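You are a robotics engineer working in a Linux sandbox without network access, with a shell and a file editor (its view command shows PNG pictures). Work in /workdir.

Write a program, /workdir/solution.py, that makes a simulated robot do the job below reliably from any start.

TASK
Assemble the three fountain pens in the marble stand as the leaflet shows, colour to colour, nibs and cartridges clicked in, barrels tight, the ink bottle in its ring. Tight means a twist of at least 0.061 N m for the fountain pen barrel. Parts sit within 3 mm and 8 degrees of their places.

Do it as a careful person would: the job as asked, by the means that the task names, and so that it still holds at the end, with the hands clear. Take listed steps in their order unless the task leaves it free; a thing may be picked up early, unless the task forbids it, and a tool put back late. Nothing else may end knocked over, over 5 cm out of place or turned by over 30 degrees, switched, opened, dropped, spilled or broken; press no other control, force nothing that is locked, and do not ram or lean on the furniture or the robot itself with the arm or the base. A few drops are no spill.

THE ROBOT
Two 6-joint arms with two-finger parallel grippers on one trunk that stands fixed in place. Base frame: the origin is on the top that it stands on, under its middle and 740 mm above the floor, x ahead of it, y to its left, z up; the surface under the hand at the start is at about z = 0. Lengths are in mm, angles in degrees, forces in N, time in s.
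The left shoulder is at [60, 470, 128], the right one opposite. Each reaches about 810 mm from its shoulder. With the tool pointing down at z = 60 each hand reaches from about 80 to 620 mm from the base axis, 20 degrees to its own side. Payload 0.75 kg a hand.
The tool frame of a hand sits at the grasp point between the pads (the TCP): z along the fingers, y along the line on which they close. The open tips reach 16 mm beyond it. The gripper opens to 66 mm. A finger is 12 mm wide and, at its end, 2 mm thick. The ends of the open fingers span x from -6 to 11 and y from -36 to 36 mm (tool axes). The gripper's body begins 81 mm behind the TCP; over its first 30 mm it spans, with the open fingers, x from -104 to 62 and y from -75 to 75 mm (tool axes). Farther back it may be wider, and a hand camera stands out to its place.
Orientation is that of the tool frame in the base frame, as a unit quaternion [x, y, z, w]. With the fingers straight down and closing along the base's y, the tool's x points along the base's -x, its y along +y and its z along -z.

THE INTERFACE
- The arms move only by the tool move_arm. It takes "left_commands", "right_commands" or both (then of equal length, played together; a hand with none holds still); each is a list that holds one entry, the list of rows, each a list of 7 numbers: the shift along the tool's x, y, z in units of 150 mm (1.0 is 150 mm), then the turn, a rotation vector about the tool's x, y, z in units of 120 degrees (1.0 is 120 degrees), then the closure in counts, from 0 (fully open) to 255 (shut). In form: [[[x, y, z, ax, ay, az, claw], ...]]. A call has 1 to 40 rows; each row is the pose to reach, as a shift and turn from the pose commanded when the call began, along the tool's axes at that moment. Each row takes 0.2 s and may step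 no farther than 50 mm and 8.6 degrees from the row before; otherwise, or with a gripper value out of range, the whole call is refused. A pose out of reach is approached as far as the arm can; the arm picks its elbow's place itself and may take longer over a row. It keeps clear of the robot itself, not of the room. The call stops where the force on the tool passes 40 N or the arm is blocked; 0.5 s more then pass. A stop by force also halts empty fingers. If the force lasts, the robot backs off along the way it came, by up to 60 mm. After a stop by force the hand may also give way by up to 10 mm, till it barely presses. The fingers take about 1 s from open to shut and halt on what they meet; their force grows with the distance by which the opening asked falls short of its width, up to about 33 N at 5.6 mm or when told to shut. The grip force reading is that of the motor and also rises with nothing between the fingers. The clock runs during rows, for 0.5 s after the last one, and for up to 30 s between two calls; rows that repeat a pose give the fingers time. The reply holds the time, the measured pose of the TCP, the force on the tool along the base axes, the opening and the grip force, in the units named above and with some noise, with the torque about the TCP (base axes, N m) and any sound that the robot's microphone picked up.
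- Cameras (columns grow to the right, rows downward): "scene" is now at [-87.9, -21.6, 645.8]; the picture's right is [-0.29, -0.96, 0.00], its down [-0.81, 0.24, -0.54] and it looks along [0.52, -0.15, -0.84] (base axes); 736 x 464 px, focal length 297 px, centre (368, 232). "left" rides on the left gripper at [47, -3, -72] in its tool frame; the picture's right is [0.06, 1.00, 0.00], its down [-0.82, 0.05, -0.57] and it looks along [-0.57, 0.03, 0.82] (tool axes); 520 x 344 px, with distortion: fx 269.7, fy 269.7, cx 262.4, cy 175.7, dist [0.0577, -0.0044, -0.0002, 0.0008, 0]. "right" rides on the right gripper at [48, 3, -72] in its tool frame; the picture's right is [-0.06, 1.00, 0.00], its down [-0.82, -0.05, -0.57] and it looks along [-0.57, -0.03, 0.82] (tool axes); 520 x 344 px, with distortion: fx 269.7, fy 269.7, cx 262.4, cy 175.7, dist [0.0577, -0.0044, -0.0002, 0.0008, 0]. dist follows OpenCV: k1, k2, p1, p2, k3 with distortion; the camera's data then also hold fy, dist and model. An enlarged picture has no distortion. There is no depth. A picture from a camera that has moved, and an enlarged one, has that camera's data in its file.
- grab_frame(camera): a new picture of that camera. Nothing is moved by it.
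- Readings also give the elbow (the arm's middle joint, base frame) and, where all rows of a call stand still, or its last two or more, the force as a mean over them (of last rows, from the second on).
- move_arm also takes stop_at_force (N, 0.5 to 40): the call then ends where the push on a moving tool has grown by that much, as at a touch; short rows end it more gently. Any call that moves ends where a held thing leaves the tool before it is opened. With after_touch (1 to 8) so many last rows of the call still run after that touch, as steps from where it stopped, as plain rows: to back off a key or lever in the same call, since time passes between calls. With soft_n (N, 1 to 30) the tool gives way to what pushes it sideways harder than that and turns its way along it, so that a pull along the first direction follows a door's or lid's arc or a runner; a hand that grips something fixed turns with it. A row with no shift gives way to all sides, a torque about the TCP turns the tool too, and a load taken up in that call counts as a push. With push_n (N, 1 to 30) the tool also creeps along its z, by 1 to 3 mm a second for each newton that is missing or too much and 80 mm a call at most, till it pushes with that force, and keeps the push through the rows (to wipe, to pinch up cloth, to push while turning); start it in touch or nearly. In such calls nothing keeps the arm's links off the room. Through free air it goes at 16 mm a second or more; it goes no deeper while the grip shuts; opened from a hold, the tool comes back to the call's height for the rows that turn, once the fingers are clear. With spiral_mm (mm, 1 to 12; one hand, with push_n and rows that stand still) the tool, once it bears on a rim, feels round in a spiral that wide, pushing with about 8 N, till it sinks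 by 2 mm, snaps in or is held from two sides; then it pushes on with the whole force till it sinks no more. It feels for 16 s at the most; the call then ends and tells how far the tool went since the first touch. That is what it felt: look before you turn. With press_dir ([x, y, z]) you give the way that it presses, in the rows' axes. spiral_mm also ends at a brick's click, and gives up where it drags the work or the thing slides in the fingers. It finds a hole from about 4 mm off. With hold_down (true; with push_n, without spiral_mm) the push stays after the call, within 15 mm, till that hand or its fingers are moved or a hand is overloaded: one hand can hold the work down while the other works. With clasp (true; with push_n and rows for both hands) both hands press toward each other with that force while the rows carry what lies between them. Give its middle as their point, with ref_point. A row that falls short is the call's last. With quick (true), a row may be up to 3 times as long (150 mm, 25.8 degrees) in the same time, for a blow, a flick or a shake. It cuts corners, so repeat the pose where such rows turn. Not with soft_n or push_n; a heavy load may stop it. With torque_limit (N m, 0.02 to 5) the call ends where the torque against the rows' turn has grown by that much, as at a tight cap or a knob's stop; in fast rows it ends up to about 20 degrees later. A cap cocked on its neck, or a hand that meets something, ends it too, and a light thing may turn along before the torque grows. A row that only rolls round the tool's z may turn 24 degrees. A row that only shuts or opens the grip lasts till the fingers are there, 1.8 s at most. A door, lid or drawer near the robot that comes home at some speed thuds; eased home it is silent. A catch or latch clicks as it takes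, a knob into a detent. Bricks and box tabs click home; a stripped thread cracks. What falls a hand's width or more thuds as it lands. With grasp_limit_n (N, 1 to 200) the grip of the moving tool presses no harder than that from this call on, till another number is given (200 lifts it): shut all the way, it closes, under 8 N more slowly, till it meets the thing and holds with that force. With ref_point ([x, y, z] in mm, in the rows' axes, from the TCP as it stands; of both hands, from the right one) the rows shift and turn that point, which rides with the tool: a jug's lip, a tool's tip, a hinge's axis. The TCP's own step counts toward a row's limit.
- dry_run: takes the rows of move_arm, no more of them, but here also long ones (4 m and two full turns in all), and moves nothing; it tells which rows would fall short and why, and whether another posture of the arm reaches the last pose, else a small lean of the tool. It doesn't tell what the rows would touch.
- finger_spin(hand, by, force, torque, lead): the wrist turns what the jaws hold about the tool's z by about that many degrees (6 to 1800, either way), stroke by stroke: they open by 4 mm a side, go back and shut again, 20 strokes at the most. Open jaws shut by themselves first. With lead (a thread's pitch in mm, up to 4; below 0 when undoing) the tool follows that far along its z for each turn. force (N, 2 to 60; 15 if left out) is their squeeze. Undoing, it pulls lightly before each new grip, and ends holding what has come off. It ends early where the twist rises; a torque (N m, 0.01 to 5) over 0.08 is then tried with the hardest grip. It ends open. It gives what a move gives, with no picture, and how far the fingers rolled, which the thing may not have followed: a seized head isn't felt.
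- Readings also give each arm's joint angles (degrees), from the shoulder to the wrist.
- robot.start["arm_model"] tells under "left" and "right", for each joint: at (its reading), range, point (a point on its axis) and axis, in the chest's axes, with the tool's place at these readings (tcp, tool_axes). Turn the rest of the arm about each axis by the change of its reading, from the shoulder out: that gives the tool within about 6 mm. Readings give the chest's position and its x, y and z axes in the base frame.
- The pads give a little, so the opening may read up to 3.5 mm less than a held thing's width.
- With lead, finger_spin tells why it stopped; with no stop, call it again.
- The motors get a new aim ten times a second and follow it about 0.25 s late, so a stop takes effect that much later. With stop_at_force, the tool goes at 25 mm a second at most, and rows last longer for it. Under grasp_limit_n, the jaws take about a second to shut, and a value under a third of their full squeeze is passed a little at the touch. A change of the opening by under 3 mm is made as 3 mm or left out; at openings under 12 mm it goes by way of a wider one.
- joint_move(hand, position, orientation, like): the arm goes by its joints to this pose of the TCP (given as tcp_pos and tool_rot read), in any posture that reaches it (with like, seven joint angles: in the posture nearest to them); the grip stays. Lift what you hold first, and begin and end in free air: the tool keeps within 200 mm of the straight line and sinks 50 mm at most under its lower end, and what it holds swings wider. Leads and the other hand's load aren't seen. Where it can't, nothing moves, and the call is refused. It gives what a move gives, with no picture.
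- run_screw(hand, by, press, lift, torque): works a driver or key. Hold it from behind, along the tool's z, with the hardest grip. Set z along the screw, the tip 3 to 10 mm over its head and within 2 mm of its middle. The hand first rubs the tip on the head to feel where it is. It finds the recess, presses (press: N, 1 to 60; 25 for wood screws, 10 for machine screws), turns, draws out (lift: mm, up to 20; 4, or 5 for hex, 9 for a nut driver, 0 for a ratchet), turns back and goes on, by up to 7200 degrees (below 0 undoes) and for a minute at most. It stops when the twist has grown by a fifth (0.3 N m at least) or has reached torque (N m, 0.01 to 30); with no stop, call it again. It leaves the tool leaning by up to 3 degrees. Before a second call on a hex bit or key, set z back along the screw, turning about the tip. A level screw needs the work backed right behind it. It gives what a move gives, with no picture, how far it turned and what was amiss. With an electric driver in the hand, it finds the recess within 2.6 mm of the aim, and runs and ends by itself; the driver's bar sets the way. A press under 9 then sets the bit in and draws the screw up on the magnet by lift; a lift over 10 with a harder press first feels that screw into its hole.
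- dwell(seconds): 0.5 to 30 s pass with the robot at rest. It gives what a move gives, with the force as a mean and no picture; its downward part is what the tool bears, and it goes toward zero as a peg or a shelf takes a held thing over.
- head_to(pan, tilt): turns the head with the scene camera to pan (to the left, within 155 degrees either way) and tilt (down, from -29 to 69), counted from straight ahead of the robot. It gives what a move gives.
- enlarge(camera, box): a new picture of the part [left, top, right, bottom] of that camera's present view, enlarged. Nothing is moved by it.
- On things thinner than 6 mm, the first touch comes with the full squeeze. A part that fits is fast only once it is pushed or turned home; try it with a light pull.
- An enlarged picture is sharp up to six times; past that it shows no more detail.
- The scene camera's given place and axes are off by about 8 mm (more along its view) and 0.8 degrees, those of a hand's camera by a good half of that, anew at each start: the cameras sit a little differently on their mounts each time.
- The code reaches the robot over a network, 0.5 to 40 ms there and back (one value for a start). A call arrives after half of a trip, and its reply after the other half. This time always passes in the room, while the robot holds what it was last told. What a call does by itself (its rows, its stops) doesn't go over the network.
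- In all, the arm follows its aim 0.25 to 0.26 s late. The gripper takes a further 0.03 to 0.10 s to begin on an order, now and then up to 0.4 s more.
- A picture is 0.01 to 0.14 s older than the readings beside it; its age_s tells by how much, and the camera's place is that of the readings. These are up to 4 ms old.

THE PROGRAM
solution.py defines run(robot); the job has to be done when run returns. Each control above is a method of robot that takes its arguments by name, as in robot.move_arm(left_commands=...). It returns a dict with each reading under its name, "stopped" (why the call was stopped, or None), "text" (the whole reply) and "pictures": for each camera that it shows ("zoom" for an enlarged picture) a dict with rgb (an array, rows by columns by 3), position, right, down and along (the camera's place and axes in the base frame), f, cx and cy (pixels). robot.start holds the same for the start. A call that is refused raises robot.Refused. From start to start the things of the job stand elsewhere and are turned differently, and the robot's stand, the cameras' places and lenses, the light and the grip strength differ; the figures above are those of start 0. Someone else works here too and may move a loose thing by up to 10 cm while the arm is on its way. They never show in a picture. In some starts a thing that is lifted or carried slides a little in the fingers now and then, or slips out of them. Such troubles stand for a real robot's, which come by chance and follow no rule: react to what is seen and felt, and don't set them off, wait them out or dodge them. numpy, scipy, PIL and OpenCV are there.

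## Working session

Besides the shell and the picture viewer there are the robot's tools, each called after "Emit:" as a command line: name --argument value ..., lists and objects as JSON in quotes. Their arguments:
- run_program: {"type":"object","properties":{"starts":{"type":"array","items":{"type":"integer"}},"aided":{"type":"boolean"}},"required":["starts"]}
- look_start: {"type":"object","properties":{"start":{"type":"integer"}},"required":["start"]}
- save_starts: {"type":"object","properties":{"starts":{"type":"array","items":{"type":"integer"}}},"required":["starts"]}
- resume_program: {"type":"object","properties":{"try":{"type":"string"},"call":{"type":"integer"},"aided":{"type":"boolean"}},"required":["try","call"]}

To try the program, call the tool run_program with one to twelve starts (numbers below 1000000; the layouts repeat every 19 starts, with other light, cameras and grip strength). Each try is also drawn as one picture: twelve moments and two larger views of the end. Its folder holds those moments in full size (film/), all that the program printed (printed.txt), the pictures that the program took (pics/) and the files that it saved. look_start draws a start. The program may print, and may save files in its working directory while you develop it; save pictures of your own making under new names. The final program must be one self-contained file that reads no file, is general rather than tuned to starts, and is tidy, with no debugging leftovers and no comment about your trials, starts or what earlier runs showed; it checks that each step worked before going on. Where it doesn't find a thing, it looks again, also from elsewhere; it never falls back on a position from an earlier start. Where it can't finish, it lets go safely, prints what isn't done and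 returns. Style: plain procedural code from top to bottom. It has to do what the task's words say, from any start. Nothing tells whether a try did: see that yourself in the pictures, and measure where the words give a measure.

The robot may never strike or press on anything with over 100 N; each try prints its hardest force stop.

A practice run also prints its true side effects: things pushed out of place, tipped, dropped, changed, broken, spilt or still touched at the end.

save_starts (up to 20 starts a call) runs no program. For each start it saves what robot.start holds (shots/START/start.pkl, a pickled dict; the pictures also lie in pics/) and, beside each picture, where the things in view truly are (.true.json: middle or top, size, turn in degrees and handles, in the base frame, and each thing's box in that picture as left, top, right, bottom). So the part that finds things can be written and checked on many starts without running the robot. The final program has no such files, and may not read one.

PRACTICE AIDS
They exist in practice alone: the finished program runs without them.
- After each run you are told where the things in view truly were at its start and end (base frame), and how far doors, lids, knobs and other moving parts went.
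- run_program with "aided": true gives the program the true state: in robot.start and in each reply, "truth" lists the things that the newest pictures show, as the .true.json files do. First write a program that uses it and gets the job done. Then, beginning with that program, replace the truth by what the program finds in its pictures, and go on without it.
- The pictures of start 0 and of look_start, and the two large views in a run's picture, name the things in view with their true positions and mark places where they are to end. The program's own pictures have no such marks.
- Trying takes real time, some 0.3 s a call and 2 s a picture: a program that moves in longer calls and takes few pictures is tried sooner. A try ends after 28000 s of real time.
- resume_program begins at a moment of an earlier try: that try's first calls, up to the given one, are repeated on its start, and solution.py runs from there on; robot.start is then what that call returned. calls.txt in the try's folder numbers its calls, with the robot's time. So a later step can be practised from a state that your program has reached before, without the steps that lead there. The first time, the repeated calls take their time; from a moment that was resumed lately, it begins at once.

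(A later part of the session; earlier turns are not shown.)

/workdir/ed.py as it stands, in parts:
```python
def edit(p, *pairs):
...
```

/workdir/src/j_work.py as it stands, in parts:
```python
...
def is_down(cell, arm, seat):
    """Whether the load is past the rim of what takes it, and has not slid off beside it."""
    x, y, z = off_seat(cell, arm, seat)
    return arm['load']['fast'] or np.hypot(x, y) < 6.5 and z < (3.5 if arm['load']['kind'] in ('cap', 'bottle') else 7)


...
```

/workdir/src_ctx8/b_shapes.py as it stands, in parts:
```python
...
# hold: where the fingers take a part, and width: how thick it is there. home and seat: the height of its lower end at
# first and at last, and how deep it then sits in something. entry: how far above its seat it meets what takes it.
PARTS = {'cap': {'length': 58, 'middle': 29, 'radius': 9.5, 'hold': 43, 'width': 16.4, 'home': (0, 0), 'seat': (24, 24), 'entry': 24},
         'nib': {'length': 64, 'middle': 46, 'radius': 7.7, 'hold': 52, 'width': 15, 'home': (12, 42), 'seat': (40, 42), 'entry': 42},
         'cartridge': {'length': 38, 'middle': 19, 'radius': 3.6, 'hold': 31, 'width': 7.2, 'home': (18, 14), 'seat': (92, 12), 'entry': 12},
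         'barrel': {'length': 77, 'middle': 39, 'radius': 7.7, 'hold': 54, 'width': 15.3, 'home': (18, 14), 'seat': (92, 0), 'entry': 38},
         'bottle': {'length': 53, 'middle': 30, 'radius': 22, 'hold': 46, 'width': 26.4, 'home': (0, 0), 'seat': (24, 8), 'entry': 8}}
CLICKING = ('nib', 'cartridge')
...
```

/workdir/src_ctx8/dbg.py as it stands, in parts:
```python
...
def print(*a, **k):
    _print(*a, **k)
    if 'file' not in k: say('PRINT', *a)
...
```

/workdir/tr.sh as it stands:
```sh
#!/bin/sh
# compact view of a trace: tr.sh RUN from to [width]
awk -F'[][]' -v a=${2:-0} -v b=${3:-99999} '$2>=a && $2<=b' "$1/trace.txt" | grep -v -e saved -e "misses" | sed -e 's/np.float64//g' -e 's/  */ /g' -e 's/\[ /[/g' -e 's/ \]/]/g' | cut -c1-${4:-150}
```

Emit:
run_program --starts '[100,101,102,103,104,105,107,108,109,110,111,112]' --aided false

```text
start 100: the program ran to its end; ended at 1358 s after 777 calls; force stops 0; side effects: none; picture: runs/041_start100/film.png
truly, at the start (base frame, mm): marble pen stand middle [302.0, -43.0, 24.0], turned 148.0 degrees; fountain pen cap middle [107.0, -26.0, 29.0], turned -50.0 degrees; fountain pen cap middle [131.0, 69.0, 29.0], turned 30.0 degrees; fountain pen cap middle [387.0, 142.0, 29.0], turned -58.0 degrees; ink bottle middle [318.0, -198.0, 27.0], turned 5.0 degrees; nib section middle [283.0, 127.0, 44.0], turned 96.0 degrees; ink cartridge middle [141.0, -322.0, 37.0], turned 98.0 degrees; fountain pen barrel middle [191.0, -269.0, 57.0], turned 98.0 degrees; nib section middle [273.0, 216.0, 44.0], turned 96.0 degrees; ink cartridge middle [135.0, -278.0, 37.0], turned 98.0 degrees; fountain pen barrel middle [198.0, -314.0, 57.0], turned 98.0 degrees; nib section middle [278.0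, 171.0, 44.0], turned 96.0 degrees; fountain pen barrel middle [184.0, -225.0, 57.0], turned 98.0 degrees; letter block middle [313.0, 515.0, 21.0], turned -90.0 degrees; thumb nut middle [405.0, 540.0, 7.0], turned 90.0 degrees; blue type tray middle [280.0, 490.0, 6.0], turned -90.0 degrees
truly, at the end (base frame, mm): marble pen stand middle [302.0, -43.0, 24.0], turned 148.0 degrees; fountain pen cap middle [367.0, -90.0, 53.0], turned 88.0 degrees; fountain pen cap middle [323.0, -63.0, 53.0], turned 144.0 degrees; fountain pen cap middle [279.0, -36.0, 53.0], turned -96.0 degrees; ink bottle middle [233.0, 0.0, 51.0], turned -130.0 degrees; fountain pen barrel middle [367.0, -90.0, 131.0], turned -112.0 degrees; fountain pen barrel middle [323.0, -63.0, 131.0], turned -117.0 degrees; fountain pen barrel middle [279.0, -36.0, 131.0], turned 63.0 degrees; letter block middle [247.0, 465.0, 21.0], turned -90.0 degrees; letter block middle [247.0, 515.0, 21.0], turned -90.0 degrees; letter block middle [313.0, 515.0, 21.0], turned -90.0 degrees; blue type tray middle [280.0, 490.0, 6.0], turned -90.0 degrees; thumb nut middle [405.0, 540.0, 7.0], turned 90.0 degrees; cartridge holder middle [163.0, -274.0, 16.0], turned -81.0 degrees; header stamp block middle [265.0, 720.0, 32.0], turned -90.0 degrees; clamp frame middle [370.0, 720.0, 18.0], turned -90.0 degrees
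The three pens and the bottle are in the stand.

start 101: the program ran to its end; ended at 1426 s after 815 calls; force stops 0; side effects: none; picture: runs/041_start101/film.png
truly, at the start (base frame, mm): marble pen stand middle [320.0, -11.0, 24.0], turned 26.0 degrees; fountain pen cap middle [93.0, -14.0, 29.0], turned 170.0 degrees; fountain pen cap middle [167.0, 142.0, 29.0], turned 51.0 degrees; fountain pen cap middle [104.0, 174.0, 29.0], turned 157.0 degrees; ink bottle middle [216.0, -159.0, 27.0], turned -53.0 degrees; nib section middle [363.0, 172.0, 44.0], turned 70.0 degrees; ink cartridge middle [224.0, -359.0, 37.0], turned 100.0 degrees; fountain pen barrel middle [272.0, -305.0, 57.0], turned 100.0 degrees; nib section middle [393.0, 257.0, 44.0], turned 70.0 degrees; ink cartridge middle [216.0, -315.0, 37.0], turned 100.0 degrees; fountain pen barrel middle [280.0, -349.0, 57.0], turned 100.0 degrees; nib section middle [378.0, 214.0, 44.0], turned 70.0 degrees; ink cartridge middle [209.0, -270.0, 37.0], turned 100.0 degrees; fountain pen barrel middle [265.0, -261.0, 57.0], turned 100.0 degrees; letter block middle [313.0, 515.0, 21.0], turned -90.0 degrees; thumb nut middle [405.0, 540.0, 7.0], turned 90.0 degrees
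truly, at the end (base frame, mm): marble pen stand middle [320.0, -11.0, 24.0], turned 26.0 degrees; fountain pen cap middle [246.0, -41.0, 53.0], turned -158.0 degrees; fountain pen cap middle [292.0, -18.0, 53.0], turned 83.0 degrees; fountain pen cap middle [339.0, 5.0, 53.0], turned 141.0 degrees; ink bottle middle [394.0, 25.0, 51.0], turned -117.0 degrees; fountain pen barrel middle [246.0, -41.0, 131.0], turned 123.0 degrees; fountain pen barrel middle [292.0, -18.0, 131.0], turned -57.0 degrees; fountain pen barrel middle [339.0, 5.0, 131.0], turned 39.0 degrees; letter block middle [247.0, 465.0, 21.0], turned -90.0 degrees; letter block middle [247.0, 515.0, 21.0], turned -90.0 degrees; letter block middle [313.0, 515.0, 21.0], turned -90.0 degrees; blue type tray middle [280.0, 490.0, 6.0], turned -90.0 degrees; cartridge holder middle [246.0, -310.0, 16.0], turned -80.0 degrees; thumb nut middle [405.0, 540.0, 7.0], turned 90.0 degrees; header stamp block middle [265.0, 720.0, 32.0], turned -90.0 degrees; nib holder middle [350.0, 224.0, 27.0], turned -110.0 degrees
The three pens and the bottle are in the stand.

start 102: the program ran to its end; ended at 1391 s after 776 calls; force stops 0; side effects: none; picture: runs/041_start102/film.png
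truly, at the start (base frame, mm): marble pen stand middle [250.0, 0.0, 24.0], turned -100.0 degrees; fountain pen cap middle [361.0, 302.0, 29.0], turned -108.0 degrees; fountain pen cap middle [338.0, 5.0, 29.0], turned -27.0 degrees; fountain pen cap middle [349.0, 174.0, 29.0], turned -178.0 degrees; ink bottle middle [364.0, -107.0, 27.0], turned -169.0 degrees; nib section middle [254.0, 198.0, 44.0], turned 74.0 degrees; ink cartridge middle [241.0, -276.0, 37.0], turned 84.0 degrees; fountain pen barrel middle [302.0, -238.0, 57.0], turned 84.0 degrees; nib section middle [278.0, 284.0, 44.0], turned 74.0 degrees; ink cartridge middle [245.0, -231.0, 37.0], turned 84.0 degrees; fountain pen barrel middle [297.0, -282.0, 57.0], turned 84.0 degrees; nib section middle [266.0, 241.0, 44.0], turned 74.0 degrees; ink cartridge middle [250.0, -187.0, 37.0], turned 84.0 degrees; fountain pen barrel middle [307.0, -193.0, 57.0], turned 84.0 degrees; cartridge holder middle [275.0, -235.0, 16.0], turned -96.0 degrees; nib holder middle [237.0, 249.0, 27.0], turned -106.0 degrees
truly, at the end (base frame, mm): marble pen stand middle [250.0, 0.0, 24.0], turned -100.0 degrees; fountain pen cap middle [269.0, 78.0, 53.0], turned 138.0 degrees; fountain pen cap middle [260.0, 27.0, 53.0], turned -103.0 degrees; fountain pen cap middle [252.0, -25.0, 53.0], turned 78.0 degrees; ink bottle middle [236.0, -80.0, 51.0], turned -164.0 degrees; nib section middle [269.0, 78.0, 72.0], turned 32.0 degrees; fountain pen barrel middle [269.0, 78.0, 131.0], turned -18.0 degrees; fountain pen barrel middle [260.0, 27.0, 131.0], turned 41.0 degrees; fountain pen barrel middle [252.0, -25.0, 131.0], turned 12.0 degrees; letter block middle [247.0, 515.0, 21.0], turned -90.0 degrees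; letter block middle [247.0, 565.0, 21.0], turned -90.0 degrees; letter block middle [313.0, 565.0, 21.0], turned -90.0 degrees; blue type tray middle [280.0, 540.0, 6.0], turned -90.0 degrees; thumb nut middle [405.0, 590.0, 7.0], turned 90.0 degrees; nib holder middle [237.0, 249.0, 27.0], turned -106.0 degrees; cartridge holder middle [274.0, -236.0, 16.0], turned -96.0 degrees
The three pens and the bottle are in the stand.

start 103: the program ran to its end; ended at 1426 s after 797 calls; force stops 0; side effects: none; picture: runs/041_start103/film.png
truly, at the start (base frame, mm): marble pen stand middle [200.0, 41.0, 24.0], turned -175.0 degrees; fountain pen cap middle [156.0, -115.0, 29.0], turned 96.0 degrees; fountain pen cap middle [330.0, 142.0, 29.0], turned 47.0 degrees; fountain pen cap middle [254.0, -96.0, 29.0], turned 135.0 degrees; ink bottle middle [384.0, -103.0, 27.0], turned 16.0 degrees; nib section middle [257.0, 152.0, 44.0], turned 99.0 degrees; ink cartridge middle [328.0, -289.0, 37.0], turned 125.0 degrees; fountain pen barrel middle [348.0, -220.0, 57.0], turned 125.0 degrees; nib section middle [243.0, 241.0, 44.0], turned 99.0 degrees; ink cartridge middle [302.0, -253.0, 37.0], turned 125.0 degrees; fountain pen barrel middle [374.0, -257.0, 57.0], turned 125.0 degrees; nib section middle [250.0, 196.0, 44.0], turned 99.0 degrees; ink cartridge middle [276.0, -216.0, 37.0], turned 125.0 degrees; fountain pen barrel middle [322.0, -183.0, 57.0], turned 125.0 degrees; letter block middle [313.0, 515.0, 21.0], turned -90.0 degrees; thumb nut middle [405.0, 540.0, 7.0], turned 90.0 degrees
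truly, at the end (base frame, mm): marble pen stand middle [200.0, 41.0, 24.0], turned -175.0 degrees; fountain pen cap middle [228.0, 37.0, 53.0], turned -117.0 degrees; fountain pen cap middle [176.0, 34.0, 53.0], turned -56.0 degrees; ink bottle middle [118.0, 34.0, 51.0], turned 21.0 degrees; fountain pen barrel middle [280.0, 41.0, 131.0], turned 69.0 degrees; fountain pen barrel middle [228.0, 37.0, 131.0], turned 145.0 degrees; fountain pen barrel middle [176.0, 34.0, 131.0], turned -7.0 degrees; letter block middle [247.0, 465.0, 21.0], turned -90.0 degrees; letter block middle [247.0, 515.0, 21.0], turned -90.0 degrees; letter block middle [313.0, 515.0, 21.0], turned -90.0 degrees; blue type tray middle [280.0, 490.0, 6.0], turned -90.0 degrees; thumb nut middle [405.0, 540.0, 7.0], turned 90.0 degrees; header stamp block middle [265.0, 720.0, 32.0], turned -90.0 degrees; cartridge holder middle [326.0, -236.0, 16.0], turned -55.0 degrees; nib holder middle [221.0, 192.0, 27.0], turned -81.0 degrees; clamp frame middle [370.0, 720.0, 18.0], turned -90.0 degrees
The three pens and the bottle are in the stand.

start 104: the program ran to its end; ended at 1437 s after 841 calls; force stops 0; side effects: none; picture: runs/041_start104/film.png
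truly, at the start (base frame, mm): marble pen stand middle [308.0, -1.0, 24.0], turned -179.0 degrees; fountain pen cap middle [416.0, 278.0, 29.0], turned 144.0 degrees; fountain pen cap middle [394.0, -100.0, 29.0], turned -80.0 degrees; fountain pen cap middle [366.0, 73.0, 29.0], turned -4.0 degrees; ink bottle middle [129.0, -71.0, 27.0], turned 171.0 degrees; nib section middle [189.0, 159.0, 44.0], turned 110.0 degrees; ink cartridge middle [282.0, -235.0, 37.0], turned 106.0 degrees; fountain pen barrel middle [324.0, -177.0, 57.0], turned 106.0 degrees; nib section middle [159.0, 243.0, 44.0], turned 110.0 degrees; ink cartridge middle [269.0, -192.0, 37.0], turned 106.0 degrees; fountain pen barrel middle [336.0, -220.0, 57.0], turned 106.0 degrees; nib section middle [174.0, 201.0, 44.0], turned 110.0 degrees; ink cartridge middle [257.0, -149.0, 37.0], turned 106.0 degrees; fountain pen barrel middle [312.0, -133.0, 57.0], turned 106.0 degrees; fountain pen leaflet middle [598.0, -91.0, 133.0], turned -84.0 degrees; cartridge holder middle [298.0, -184.0, 16.0], turned -74.0 degrees
truly, at the end (base frame, mm): marble pen stand middle [308.0, -1.0, 24.0], turned -179.0 degrees; fountain pen cap middle [388.0, -5.0, 53.0], turned 56.0 degrees; fountain pen cap middle [336.0, -6.0, 53.0], turned -124.0 degrees; fountain pen cap middle [284.0, -7.0, 53.0], turned 177.0 degrees; ink bottle middle [226.0, -2.0, 51.0], turned 22.0 degrees; fountain pen barrel middle [388.0, -5.0, 131.0], turned 73.0 degrees; fountain pen barrel middle [336.0, -6.0, 131.0], turned 113.0 degrees; fountain pen barrel middle [284.0, -7.0, 131.0], turned -47.0 degrees; letter block middle [247.0, 465.0, 21.0], turned -90.0 degrees; letter block middle [247.0, 515.0, 21.0], turned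 -90.0 degrees; letter block middle [313.0, 515.0, 21.0], turned -90.0 degrees; blue type tray middle [280.0, 490.0, 6.0], turned -90.0 degrees; thumb nut middle [405.0, 540.0, 7.0], turned 90.0 degrees; header stamp block middle [265.0, 720.0, 32.0], turned -90.0 degrees; nib holder middle [146.0, 190.0, 27.0], turned -70.0 degrees; clamp frame middle [370.0, 720.0, 18.0], turned -90.0 degrees
The three pens and the bottle are in the stand.

start 105: the program ran to its end; ended at 1398 s after 794 calls; force stops 0; side effects: none; picture: runs/041_start105/film.png
truly, at the start (base frame, mm): marble pen stand middle [310.0, -4.0, 24.0], turned -2.0 degrees; fountain pen cap middle [347.0, 164.0, 29.0], turned 56.0 degrees; fountain pen cap middle [176.0, -79.0, 29.0], turned -22.0 degrees; fountain pen cap middle [251.0, -132.0, 29.0], turned 53.0 degrees; ink bottle middle [311.0, -398.0, 27.0], turned 84.0 degrees; nib section middle [227.0, 165.0, 44.0], turned 76.0 degrees; ink cartridge middle [332.0, -214.0, 37.0], turned 76.0 degrees; fountain pen barrel middle [398.0, -184.0, 57.0], turned 76.0 degrees; nib section middle [249.0, 252.0, 44.0], turned 76.0 degrees; ink cartridge middle [343.0, -170.0, 37.0], turned 76.0 degrees; fountain pen barrel middle [387.0, -228.0, 57.0], turned 76.0 degrees; nib section middle [238.0, 209.0, 44.0], turned 76.0 degrees; ink cartridge middle [353.0, -127.0, 37.0], turned 76.0 degrees; fountain pen barrel middle [409.0, -140.0, 57.0], turned 76.0 degrees; fountain pen leaflet middle [583.0, -43.0, 133.0], turned -81.0 degrees; nib holder middle [209.0, 216.0, 27.0], turned -104.0 degrees
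truly, at the end (base frame, mm): marble pen stand middle [310.0, -4.0, 24.0], turned -2.0 degrees; fountain pen cap middle [230.0, 5.0, 53.0], turned 113.0 degrees; fountain pen cap middle [334.0, 1.0, 53.0], turned -6.0 degrees; ink bottle middle [391.0, -7.0, 51.0], turned -84.0 degrees; fountain pen barrel middle [230.0, 5.0, 131.0], turned -35.0 degrees; ink cartridge middle [282.0, 3.0, 111.0], turned -139.0 degrees; fountain pen barrel middle [282.0, 3.0, 131.0], turned -18.0 degrees; ink cartridge middle [334.0, 1.0, 111.0], turned 70.0 degrees; fountain pen barrel middle [334.0, 1.0, 131.0], turned 95.0 degrees; letter block middle [247.0, 465.0, 21.0], turned -90.0 degrees; letter block middle [247.0, 515.0, 21.0], turned -90.0 degrees; letter block middle [313.0, 515.0, 21.0], turned -90.0 degrees; blue type tray middle [280.0, 490.0, 6.0], turned -90.0 degrees; thumb nut middle [405.0, 540.0, 7.0], turned 90.0 degrees; header stamp block middle [265.0, 720.0, 32.0], turned -90.0 degrees; nib holder middle [208.0, 218.0, 27.0], turned -104.0 degrees
The three pens and the bottle are in the stand.

start 107: the program ran to its end; ended at 1417 s after 807 calls; force stops 0; side effects: none; picture: runs/041_start107/film.png
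truly, at the start (base frame, mm): marble pen stand middle [286.0, -131.0, 24.0], turned 0.0 degrees; fountain pen cap middle [417.0, 45.0, 29.0], turned -170.0 degrees; fountain pen cap middle [362.0, 247.0, 29.0], turned -23.0 degrees; fountain pen cap middle [302.0, -25.0, 29.0], turned -165.0 degrees; ink bottle middle [334.0, 78.0, 27.0], turned -155.0 degrees; nib section middle [231.0, 67.0, 44.0], turned 88.0 degrees; ink cartridge middle [124.0, -306.0, 37.0], turned 60.0 degrees; fountain pen barrel middle [196.0, -295.0, 57.0], turned 60.0 degrees; nib section middle [235.0, 157.0, 44.0], turned 88.0 degrees; ink cartridge middle [146.0, -267.0, 37.0], turned 60.0 degrees; fountain pen barrel middle [173.0, -334.0, 57.0], turned 60.0 degrees; nib section middle [233.0, 112.0, 44.0], turned 88.0 degrees; ink cartridge middle [169.0, -228.0, 37.0], turned 60.0 degrees; fountain pen barrel middle [218.0, -256.0, 57.0], turned 60.0 degrees; nib holder middle [203.0, 113.0, 27.0], turned -92.0 degrees; cartridge holder middle [172.0, -282.0, 16.0], turned -120.0 degrees
truly, at the end (base frame, mm): marble pen stand middle [286.0, -130.0, 24.0], turned 0.0 degrees; fountain pen cap middle [206.0, -124.0, 53.0], turned 176.0 degrees; fountain pen cap middle [258.0, -124.0, 53.0], turned 180.0 degrees; fountain pen cap middle [310.0, -124.0, 53.0], turned 178.0 degrees; ink bottle middle [369.0, -131.0, 51.0], turned -53.0 degrees; fountain pen barrel middle [206.0, -124.0, 131.0], turned 53.0 degrees; nib section middle [258.0, -124.0, 72.0], turned -34.0 degrees; fountain pen barrel middle [258.0, -124.0, 131.0], turned -44.0 degrees; nib section middle [310.0, -124.0, 72.0], turned 87.0 degrees; fountain pen barrel middle [310.0, -124.0, 131.0], turned 59.0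 degrees; letter block middle [247.0, 465.0, 21.0], turned -90.0 degrees; letter block middle [247.0, 515.0, 21.0], turned -90.0 degrees; letter block middle [313.0, 515.0, 21.0], turned -90.0 degrees; blue type tray middle [280.0, 490.0, 6.0], turned -90.0 degrees; thumb nut middle [405.0, 540.0, 7.0], turned 90.0 degrees; cartridge holder middle [172.0, -282.0, 16.0], turned -120.0 degrees
red cartridge: it did not click in
red cartridge: it has swung in the fingers
The three pens and the bottle are in the stand.

start 108: the program ran to its end; ended at 1452 s after 812 calls; force stops 0; side effects: none; picture: runs/041_start108/film.png
truly, at the start (base frame, mm): marble pen stand middle [28.0, -204.0, 24.0], turned -81.0 degrees; fountain pen cap middle [505.0, 180.0, 29.0], turned 24.0 degrees; fountain pen cap middle [281.0, -127.0, 29.0], turned -62.0 degrees; fountain pen cap middle [255.0, 25.0, 29.0], turned -19.0 degrees; ink bottle middle [269.0, -39.0, 27.0], turned 45.0 degrees; nib section middle [267.0, 175.0, 44.0], turned 77.0 degrees; ink cartridge middle [269.0, -318.0, 37.0], turned 103.0 degrees; fountain pen barrel middle [314.0, -261.0, 57.0], turned 103.0 degrees; nib section middle [287.0, 263.0, 44.0], turned 77.0 degrees; ink cartridge middle [258.0, -274.0, 37.0], turned 103.0 degrees; fountain pen barrel middle [324.0, -305.0, 57.0], turned 103.0 degrees; nib section middle [277.0, 219.0, 44.0], turned 77.0 degrees; ink cartridge middle [248.0, -230.0, 37.0], turned 103.0 degrees; fountain pen barrel middle [303.0, -217.0, 57.0], turned 103.0 degrees; letter block middle [313.0, 515.0, 21.0], turned -90.0 degrees; thumb nut middle [405.0, 540.0, 7.0], turned 90.0 degrees
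truly, at the end (base frame, mm): marble pen stand middle [28.0, -204.0, 24.0], turned -81.0 degrees; fountain pen cap middle [21.0, -124.0, 53.0], turned -86.0 degrees; fountain pen cap middle [29.0, -176.0, 53.0], turned -82.0 degrees; fountain pen cap middle [38.0, -227.0, 53.0], turned 37.0 degrees; ink bottle middle [41.0, -284.0, 51.0], turned -141.0 degrees; fountain pen barrel middle [21.0, -124.0, 131.0], turned 3.0 degrees; fountain pen barrel middle [29.0, -176.0, 131.0], turned 82.0 degrees; nib section middle [38.0, -227.0, 72.0], turned 160.0 degrees; fountain pen barrel middle [38.0, -227.0, 131.0], turned -24.0 degrees; letter block middle [247.0, 465.0, 21.0], turned -90.0 degrees; letter block middle [247.0, 515.0, 21.0], turned -90.0 degrees; letter block middle [313.0, 515.0, 21.0], turned -90.0 degrees; blue type tray middle [280.0, 490.0, 6.0], turned -90.0 degrees; thumb nut middle [405.0, 540.0, 7.0], turned 90.0 degrees; cartridge holder middle [287.0, -268.0, 16.0], turned -77.0 degrees; nib holder middle [247.0, 226.0, 27.0], turned -102.0 degrees
red nib: the right arm has no clear way
blue nib: the blue nib is not where it was
The three pens and the bottle are in the stand.

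start 109: the program ran to its end; ended at 1314 s after 773 calls; force stops 0; side effects: none; picture: runs/041_start109/film.png
truly, at the start (base frame, mm): marble pen stand middle [190.0, -10.0, 24.0], turned 21.0 degrees; fountain pen cap middle [172.0, 265.0, 29.0], turned -178.0 degrees; fountain pen cap middle [306.0, 356.0, 29.0], turned 78.0 degrees; fountain pen cap middle [112.0, 165.0, 29.0], turned -62.0 degrees; ink bottle middle [365.0, -297.0, 27.0], turned 157.0 degrees; nib section middle [327.0, 159.0, 44.0], turned 77.0 degrees; ink cartridge middle [143.0, -260.0, 37.0], turned 110.0 degrees; fountain pen barrel middle [181.0, -198.0, 57.0], turned 110.0 degrees; nib section middle [348.0, 246.0, 44.0], turned 77.0 degrees; ink cartridge middle [127.0, -218.0, 37.0], turned 110.0 degrees; fountain pen barrel middle [196.0, -240.0, 57.0], turned 110.0 degrees; nib section middle [338.0, 203.0, 44.0], turned 77.0 degrees; fountain pen barrel middle [165.0, -156.0, 57.0], turned 110.0 degrees; letter block middle [313.0, 565.0, 21.0], turned -90.0 degrees; thumb nut middle [405.0, 590.0, 7.0], turned 90.0 degrees; letter block middle [247.0, 515.0, 21.0], turned -90.0 degrees
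truly, at the end (base frame, mm): marble pen stand middle [190.0, -10.0, 24.0], turned 21.0 degrees; fountain pen cap middle [113.0, -33.0, 53.0], turned 138.0 degrees; fountain pen cap middle [162.0, -14.0, 53.0], turned 138.0 degrees; fountain pen cap middle [210.0, 4.0, 53.0], turned -43.0 degrees; ink bottle middle [267.0, 20.0, 51.0], turned -121.0 degrees; fountain pen barrel middle [113.0, -33.0, 131.0], turned 71.0 degrees; fountain pen barrel middle [162.0, -14.0, 131.0], turned 130.0 degrees; fountain pen barrel middle [210.0, 4.0, 131.0], turned -38.0 degrees; letter block middle [247.0, 515.0, 21.0], turned -90.0 degrees; letter block middle [247.0, 565.0, 21.0], turned -90.0 degrees; letter block middle [313.0, 565.0, 21.0], turned -90.0 degrees; blue type tray middle [280.0, 540.0, 6.0], turned -90.0 degrees; thumb nut middle [405.0, 590.0, 7.0], turned 90.0 degrees; nib holder middle [308.0, 210.0, 27.0], turned -103.0 degrees; cartridge holder middle [155.0, -210.0, 16.0], turned -69.0 degrees; header stamp block middle [265.0, 770.0, 32.0], turned -90.0 degrees
The three pens and the bottle are in the stand.

start 110: the program ran to its end; ended at 1350 s after 768 calls; force stops 0; side effects: none; picture: runs/041_start110/film.png
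truly, at the start (base frame, mm): marble pen stand middle [251.0, 15.0, 24.0], turned -87.0 degrees; fountain pen cap middle [186.0, 258.0, 29.0], turned 16.0 degrees; fountain pen cap middle [337.0, 119.0, 29.0], turned 76.0 degrees; ink bottle middle [379.0, 40.0, 27.0], turned 33.0 degrees; nib section middle [375.0, 190.0, 44.0], turned 91.0 degrees; ink cartridge middle [288.0, -308.0, 37.0], turned 98.0 degrees; fountain pen barrel middle [338.0, -255.0, 57.0], turned 98.0 degrees; nib section middle [373.0, 280.0, 44.0], turned 91.0 degrees; ink cartridge middle [282.0, -263.0, 37.0], turned 98.0 degrees; fountain pen barrel middle [344.0, -300.0, 57.0], turned 98.0 degrees; nib section middle [374.0, 235.0, 44.0], turned 91.0 degrees; ink cartridge middle [275.0, -218.0, 37.0], turned 98.0 degrees; fountain pen barrel middle [332.0, -210.0, 57.0], turned 98.0 degrees; cartridge holder middle [311.0, -259.0, 16.0], turned -82.0 degrees; fountain pen leaflet middle [580.0, 15.0, 133.0], turned -92.0 degrees; nib holder middle [344.0, 234.0, 27.0], turned -89.0 degrees
truly, at the end (base frame, mm): marble pen stand middle [251.0, 15.0, 24.0], turned -87.0 degrees; fountain pen cap middle [253.0, 95.0, 53.0], turned -90.0 degrees; fountain pen cap middle [256.0, 43.0, 53.0], turned -152.0 degrees; fountain pen cap middle [259.0, -9.0, 53.0], turned -31.0 degrees; ink bottle middle [257.0, -67.0, 51.0], turned 36.0 degrees; nib section middle [252.0, 95.0, 72.0], turned 49.0 degrees; fountain pen barrel middle [252.0, 95.0, 131.0], turned 127.0 degrees; fountain pen barrel middle [256.0, 43.0, 131.0], turned 127.0 degrees; nib section middle [259.0, -9.0, 72.0], turned 45.0 degrees; ink cartridge middle [259.0, -9.0, 111.0], turned 24.0 degrees; fountain pen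 barrel middle [259.0, -9.0, 131.0], turned -55.0 degrees; letter block middle [247.0, 515.0, 21.0], turned -90.0 degrees; letter block middle [247.0, 565.0, 21.0], turned -90.0 degrees; letter block middle [313.0, 565.0, 21.0], turned -90.0 degrees; blue type tray middle [280.0, 540.0, 6.0], turned -90.0 degrees; cartridge holder middle [311.0, -260.0, 16.0], turned -82.0 degrees
The three pens and the bottle are in the stand.

start 111: the program ran to its end; ended at 1372 s after 782 calls; force stops 0; side effects: none; picture: runs/041_start111/film.png
truly, at the start (base frame, mm): marble pen stand middle [181.0, 20.0, 24.0], turned -122.0 degrees; fountain pen cap middle [81.0, 253.0, 29.0], turned -112.0 degrees; fountain pen cap middle [307.0, 44.0, 29.0], turned 143.0 degrees; fountain pen cap middle [392.0, 144.0, 29.0], turned -38.0 degrees; ink bottle middle [396.0, -117.0, 27.0], turned 42.0 degrees; nib section middle [277.0, 236.0, 44.0], turned 95.0 degrees; ink cartridge middle [284.0, -314.0, 37.0], turned 124.0 degrees; fountain pen barrel middle [306.0, -245.0, 57.0], turned 124.0 degrees; nib section middle [270.0, 326.0, 44.0], turned 95.0 degrees; ink cartridge middle [258.0, -277.0, 37.0], turned 124.0 degrees; fountain pen barrel middle [331.0, -282.0, 57.0], turned 124.0 degrees; nib section middle [274.0, 281.0, 44.0], turned 95.0 degrees; ink cartridge middle [233.0, -240.0, 37.0], turned 124.0 degrees; fountain pen barrel middle [280.0, -208.0, 57.0], turned 124.0 degrees; letter block middle [313.0, 565.0, 21.0], turned -90.0 degrees; thumb nut middle [405.0, 590.0, 7.0], turned 90.0 degrees
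truly, at the end (base frame, mm): marble pen stand middle [181.0, 20.0, 24.0], turned -122.0 degrees; fountain pen cap middle [228.0, 84.0, 53.0], turned 114.0 degrees; fountain pen cap middle [201.0, 40.0, 53.0], turned 56.0 degrees; fountain pen cap middle [173.0, -4.0, 53.0], turned 174.0 degrees; ink bottle middle [137.0, -49.0, 51.0], turned 87.0 degrees; fountain pen barrel middle [228.0, 84.0, 131.0], turned 30.0 degrees; fountain pen barrel middle [201.0, 40.0, 131.0], turned 152.0 degrees; fountain pen barrel middle [173.0, -4.0, 131.0], turned 58.0 degrees; letter block middle [247.0, 515.0, 21.0], turned -90.0 degrees; letter block middle [247.0, 565.0, 21.0], turned -90.0 degrees; letter block middle [313.0, 565.0, 21.0], turned -90.0 degrees; blue type tray middle [280.0, 540.0, 6.0], turned -90.0 degrees; nib holder middle [244.0, 279.0, 27.0], turned -85.0 degrees; thumb nut middle [405.0, 590.0, 7.0], turned 90.0 degrees; cartridge holder middle [283.0, -261.0, 16.0], turned -56.0 degrees; header stamp block middle [265.0, 770.0, 32.0], turned -90.0 degrees
The three pens and the bottle are in the stand.

start 112: the program ran to its end; ended at 1372 s after 775 calls; force stops 0; side effects: none; picture: runs/041_start112/film.png
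truly, at the start (base frame, mm): marble pen stand middle [273.0, -28.0, 24.0], turned -86.0 degrees; fountain pen cap middle [366.0, 125.0, 29.0], turned -40.0 degrees; fountain pen cap middle [142.0, -68.0, 29.0], turned 151.0 degrees; fountain pen cap middle [85.0, -81.0, 29.0], turned 59.0 degrees; ink bottle middle [75.0, -197.0, 27.0], turned -33.0 degrees; nib section middle [259.0, 162.0, 44.0], turned 105.0 degrees; ink cartridge middle [233.0, -303.0, 37.0], turned 89.0 degrees; fountain pen barrel middle [291.0, -259.0, 57.0], turned 89.0 degrees; nib section middle [236.0, 249.0, 44.0], turned 105.0 degrees; ink cartridge middle [234.0, -258.0, 37.0], turned 89.0 degrees; fountain pen barrel middle [290.0, -304.0, 57.0], turned 89.0 degrees; nib section middle [248.0, 205.0, 44.0], turned 105.0 degrees; ink cartridge middle [235.0, -213.0, 37.0], turned 89.0 degrees; fountain pen barrel middle [292.0, -214.0, 57.0], turned 89.0 degrees; letter block middle [313.0, 515.0, 21.0], turned -90.0 degrees; thumb nut middle [405.0, 540.0, 7.0], turned 90.0 degrees
truly, at the end (base frame, mm): marble pen stand middle [273.0, -28.0, 24.0], turned -86.0 degrees; fountain pen cap middle [272.0, 53.0, 53.0], turned -87.0 degrees; fountain pen cap middle [276.0, 1.0, 53.0], turned 29.0 degrees; fountain pen cap middle [280.0, -51.0, 53.0], turned 30.0 degrees; ink bottle middle [279.0, -109.0, 51.0], turned 61.0 degrees; fountain pen barrel middle [272.0, 53.0, 131.0], turned 77.0 degrees; fountain pen barrel middle [276.0, 1.0, 131.0], turned -1.0 degrees; fountain pen barrel middle [280.0, -51.0, 131.0], turned 58.0 degrees; letter block middle [247.0, 465.0, 21.0], turned -90.0 degrees; letter block middle [247.0, 515.0, 21.0], turned -90.0 degrees; letter block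 middle [313.0, 515.0, 21.0], turned -90.0 degrees; blue type tray middle [280.0, 490.0, 6.0], turned -90.0 degrees; thumb nut middle [405.0, 540.0, 7.0], turned 90.0 degrees; cartridge holder middle [263.0, -259.0, 16.0], turned -91.0 degrees; header stamp block middle [265.0, 720.0, 32.0], turned -90.0 degrees; nib holder middle [219.0, 197.0, 27.0], turned -75.0 degrees
The three pens and the bottle are in the stand.
```

```bash
cd /workdir; n=$(grep -m1 "did not click" runs/041_start107/trace.txt | sed 's/\[\([0-9]*\)\].*/\1/'); ./tr.sh runs/041_start107 $((n-36)) $((n+55)) 200; echo;  n=$(grep -m1 "not where" runs/041_start108/trace.txt | sed 's/\[\([0-9]*\)\].*/\1/'); ./tr.sh runs/041_start108 $((n-20)) $((n+25)) 200
```

```text
[303] look #42 yellow nib m0.86 L147 moved [-0. -0.1 0.8] lean [-0.3 -0.7] yaw 0.0 
[303] === red cartridge t=470 real 429
[303] plan_grasp right around 90 tilt 15 cost 2.0
[307] look #43 red cartridge m1.00 L33 moved [-0.3 0.5 -0.8] lean [0.1 -0.3] yaw -0.1 
[307] plan_grasp right around 90 tilt 15 cost 2.0
[311] look #44 red cartridge m1.00 L40 moved [-0.1 -0.3 0.3] lean [0.4 -0.3] yaw -0.0 
[317] creep left -1.2: -0.8,-1.5,0 -0.2,-1.5,-0 0.5,-1.1,-1 0.5,0.0,1 -1.1,0.3,1
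[319] side_view off [-26. 0. 4.] worth 254
[321] look #45 red cap m0.87 L218 moved [0.3 0.8 0.2] lean [0. -0.5] yaw 0.4 
[322] load #46 m0.92 tip moved [0.8 -0. -0.5] turn [-0. -0. -0.] 
[330] creep left 12.4: -0.8,-2.6,-1 0.2,0.0,2 0.1,-0.6,-1 0.8,0.5,-0 -0.6,-1.3,-2 -1.1,-2.0,-5 -0.7,-0.9,-6
[332] lower [1.7 -1.7 6.6 0.7 -0.3 0.4] F [-2.3 -6.4 13.2] w 5.9 g 33
[333] push 8 N [0.2 0. 6.3 0.7 0.9 -1.] F [-0.8 -10.9 12.4] w 5.9 g 33
[334] push 12 N [-0.6 0.9 6.2 1.1 1.3 -1.4] F [0. -9.1 19.1] w 5.9 g 33
[335] push 16 N [-1.3 2.9 5.8 1.8 1.9 -1.9] F [2.7 -5.9 25.3] w 5.9 g 33
[336] push 20 N [-2.4 5.2 3.3 2.3 2.6 -2.4] F [3.9 -4.8 22.9] w 5.9 g 33
[337] push 25 N [-3.6 5.8 0.2 2.6 3.5 -2.8] F [4. -5.1 31.5] w 5.9 g 32
[337] PRINT red cartridge: it did not click in
[343] side_view off [26. 0. 4.] worth 250
[346] look #47 red cap m0.83 L210 moved [-0.3 -0.4 0.6] lean [0.2 0.3] yaw -0.3 
[353] load #51 m0.64 tip moved [-8.7 -0. -13.7] turn [-0.1 -33.2 -0.3] 
[353] PRINT red cartridge: it has swung in the fingers
[359] side_view off [26. 0. 4.] worth 171
[362] look #52 red cap m0.71 L111 moved [-0.5 -0.6 -0.4] lean [0.5 -0.7] yaw 0.0 
[363] load #53 m0.96 tip moved [-0.2 0.1 -0.4] turn [-0.1 -0.5 -0.1] 
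[373] creep left 6.6: -0.2,-0.1,1 -0.0,0.5,-1 0.9,-1.4,1 0.5,-0.4,0 0.1,-0.2,-1 -0.8,-0.6,-2 -1.4,-0.3,-2 -1.4,-1.0,-4 -1.6,-1.3,-7
[373] lower [1.4 -1.6 3.6 -0.9 -1. -0.3] F [0.5 -1.2 12.6] w 5.9 g 33
[374] heard: snap
[374] push 8 N [-3.1 3.7 -1.2 3.2 -1.5 -2.6] F [5. 1.4 17.4] w 5.9 g 33
[378] look #54 red cartridge m0.97 L64 moved [0.9 4.6 -0.2] lean [3.4 -0.4] yaw 0.1 
[378] === blue cartridge t=592 real 510
[378] plan_grasp right around 315 tilt -15 cost 1.0
[383] look #55 blue cartridge m0.87 L64 moved [0.1 -0.7 -0.6] lean [0.4 -0.4] yaw -0.0 
[383] plan_grasp right around 315 tilt -15 cost 1.0
[387] look #56 blue cartridge m0.92 L65 moved [0.2 -0.2 0.3] lean [0.5 -0.4] yaw -0.1 

[264] creep left 6.7: 1.9,-0.9,3 -0.7,0.0,2 -0.5,0.1,-1 -1.8,0.2,-2 -2.2,0.0,2 -0.1,-0.4,-2 0.2,0.5,-2 0.4,0.1,-0 1.3,0.7,0 2.0,-0.7,3 0.6,-0.2,-1 -0.8,0.5,-1 -2.0,0.0,0 -1.2,1.1,0 0.4,-0.2,-1 0.5,-0.
[264] lower [1.9 -1.9 3.7 -0.9 -0.7 0.1] F [2.1 -9.2 8.7] w 14.2 g 31
[265] heard: snap
[265] push 8 N [1.5 5.9 2.4 3. -2.8 -1.3] F [-1.1 -5.5 15.8] w 14.2 g 31
[270] look #37 blue nib m0.44 L149 moved [0. 0. 0.] lean [-4.1 -0.3] yaw 0.0 
[270] PRINT blue nib: the blue nib is not where it was
[284] === yellow nib t=491 real 434
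[284] plan_grasp right around 270 tilt 54 cost 6.4
[288] look #38 yellow nib m0.82 L150 moved [-8.8 7.1 -4.5] lean [0.3 0.1] yaw -0.1 
[288] plan_grasp right around 270 tilt 54 cost 6.1
[292] look #39 yellow nib m0.79 L147 moved [0.2 0.2 0.] lean [0.3 0.1] yaw 0.0 
```

```bash
cd /workdir; cat > lw2.py <<'E'
import sys,re,glob,numpy as np,collections
rows={}
for d in sys.argv[1:]:
    try: L=open(d+'/trace.txt').read().split('\n')
    except: continue
    kind=None
    for i,l in enumerate(L):
        m=re.search(r'=== (\w+ )?(\w+) t=',l)
        if m: kind=m.group(2)
        m=re.search(r'^\[(\d+)\]\s+lower \[([^\]]*)\]',l)
        if m and kind in('nib','cartridge'):
            v=np.array(m.group(2).split(),float)
            snap='snap' in L[i-1]+L[i-2]+L[i-3]; f=0; j=i+1; seq=[]; F=0
            while 'push' in L[j] or 'heard' in L[j]:
                if 'heard' in L[j]: snap=True
                else:
                    f=int(re.search(r'push (\d+)',L[j]).group(1)); seq.append(np.array(re.search(r'N \[([^\]]*)\]',L[j]).group(1).split(),float)[:3])
                j+=1
            rows.setdefault(kind,[]).append((d,int(m.group(1)),v,snap,f,seq))
for k,R in rows.items():
    print(k,collections.Counter((r[3],r[4]) for r in R).most_common())
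    z=np.array([r[2][2] for r in R if r[3] and r[4]]); print('  z before push',np.sort(z)[-14:])
    print('  lat at snap',np.percentile([np.hypot(*r[5][-1][:2]) for r in R if r[3] and r[4]],[50,90,99,100]).round(1))
    for r in R:
        if r[4]>=20 or r[2][2]>5: print('    ',r[0][5:],r[1],r[2][:3],r[3],*r[5])
E
python3 lw2.py runs/03[6-9]_* runs/04[01]_* | cut -c1-190
```

```text
nib [((True, 12), 89), ((True, 8), 41), ((False, 0), 3), ((True, 0), 3), ((True, 16), 2)]
  z before push [1.4 1.4 1.5 1.5 1.5 1.5 1.5 1.5 1.6 1.6 1.6 1.6 2.1 3.7]
  lat at snap [1.9 3.9 5.1 6.1]
     038_start75 240 [ 5.  -0.2 46.4] False
     040_start99 299 [-4.9 -0.9  9.6] False
     041_start101 194 [ 0.5  0.6 39. ] False
cartridge [((True, 0), 76), ((True, 8), 47), ((True, 12), 4), ((False, 25), 2), ((True, 16), 1), ((True, 20), 1)]
  z before push [3.8 3.8 4.  4.1 4.2 4.3 4.4 4.4 4.5 4.6 4.6 4.8 4.8 5.6]
  lat at snap [2.8 4.7 5.7 6.2]
     036_start58 343 [0.8 1.  5.6] True [-1.2  3.5  3.9] [-1.4  4.   3.7] [-1.6  6.  -2.1]
     040_start89 413 [-8.7 -1.9  1.1] False [-9.3  0.7  0.4] [-11.2   2.    0.2] [-11.7   2.6  -0.3] [-13.4   2.9  -0.8] [-15.9   3.8  -1.8]
     041_start107 332 [ 1.7 -1.7  6.6] False [0.2 0.  6.3] [-0.6  0.9  6.2] [-1.3  2.9  5.8] [-2.4  5.2  3.3] [-3.6  5.8  0.2]
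     041_start109 406 [0.9 1.3 4.4] True [0.9 1.  4.3] [0.4 0.4 4.2] [0.3 0.5 3.8] [-1.2  0.1 -3.4]
```

```bash
cd /workdir; cat > tmp/e.py <<'E'
from ed import edit
edit('src/j_work.py',
('''np.hypot(x, y) < 6.5 and z < (3.5 if arm['load']['kind'] in ('cap', 'bottle') else 7)''',
 '''np.hypot(x, y) < 6.5 and z < arm['load']['down']'''))
edit('src/b_shapes.py',
("entry: how far above its seat it meets what takes it.","entry: how far above its seat it meets what takes it,\n# and down: how near to its seat a light push brings it once it is past the rim."),
("'entry': 24}","'entry': 24, 'down': 3.5}"),("'entry': 42}","'entry': 42, 'down': 7}"),("'entry': 12}","'entry': 12, 'down': 5.3}"),
("'entry': 38}","'entry': 38, 'down': 7}"),("'entry': 8}","'entry': 8, 'down': 3.5}"))
E
PYTHONPATH=. python3 tmp/e.py; ./build.sh dbg.py; head -30 p2.py | cut -c1-200; cat lib.py
```

```text
from sv import *
import sys,time
for s in range(19):
    cell=pickle.load(open(f'tmp/cell{s}.pkl','rb')); out=''; t0=time.time(); cell['arm']=None
    B=[p for p in cell['parts'] if p['kind']=='barrel']
    for b in B: b['pose']=cell['stand']['pose']@shift(*SOCKETS[b['colour']],95)
    for b in B:
        r=choose_stroke(cell,b); out+=' %s'%(r and (r[0]['name'][0], r[1], int(r[2][-1] - r[2][0])),)
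    print(s,out,round(time.time()-t0,1))
import glob
for f in sorted(glob.glob('/workdir/src/[a-k]_*.py')): exec(compile(open(f).read(), f, 'exec'))
import pickle
np.set_printoptions(precision=2, suppress=True, linewidth=220)
```

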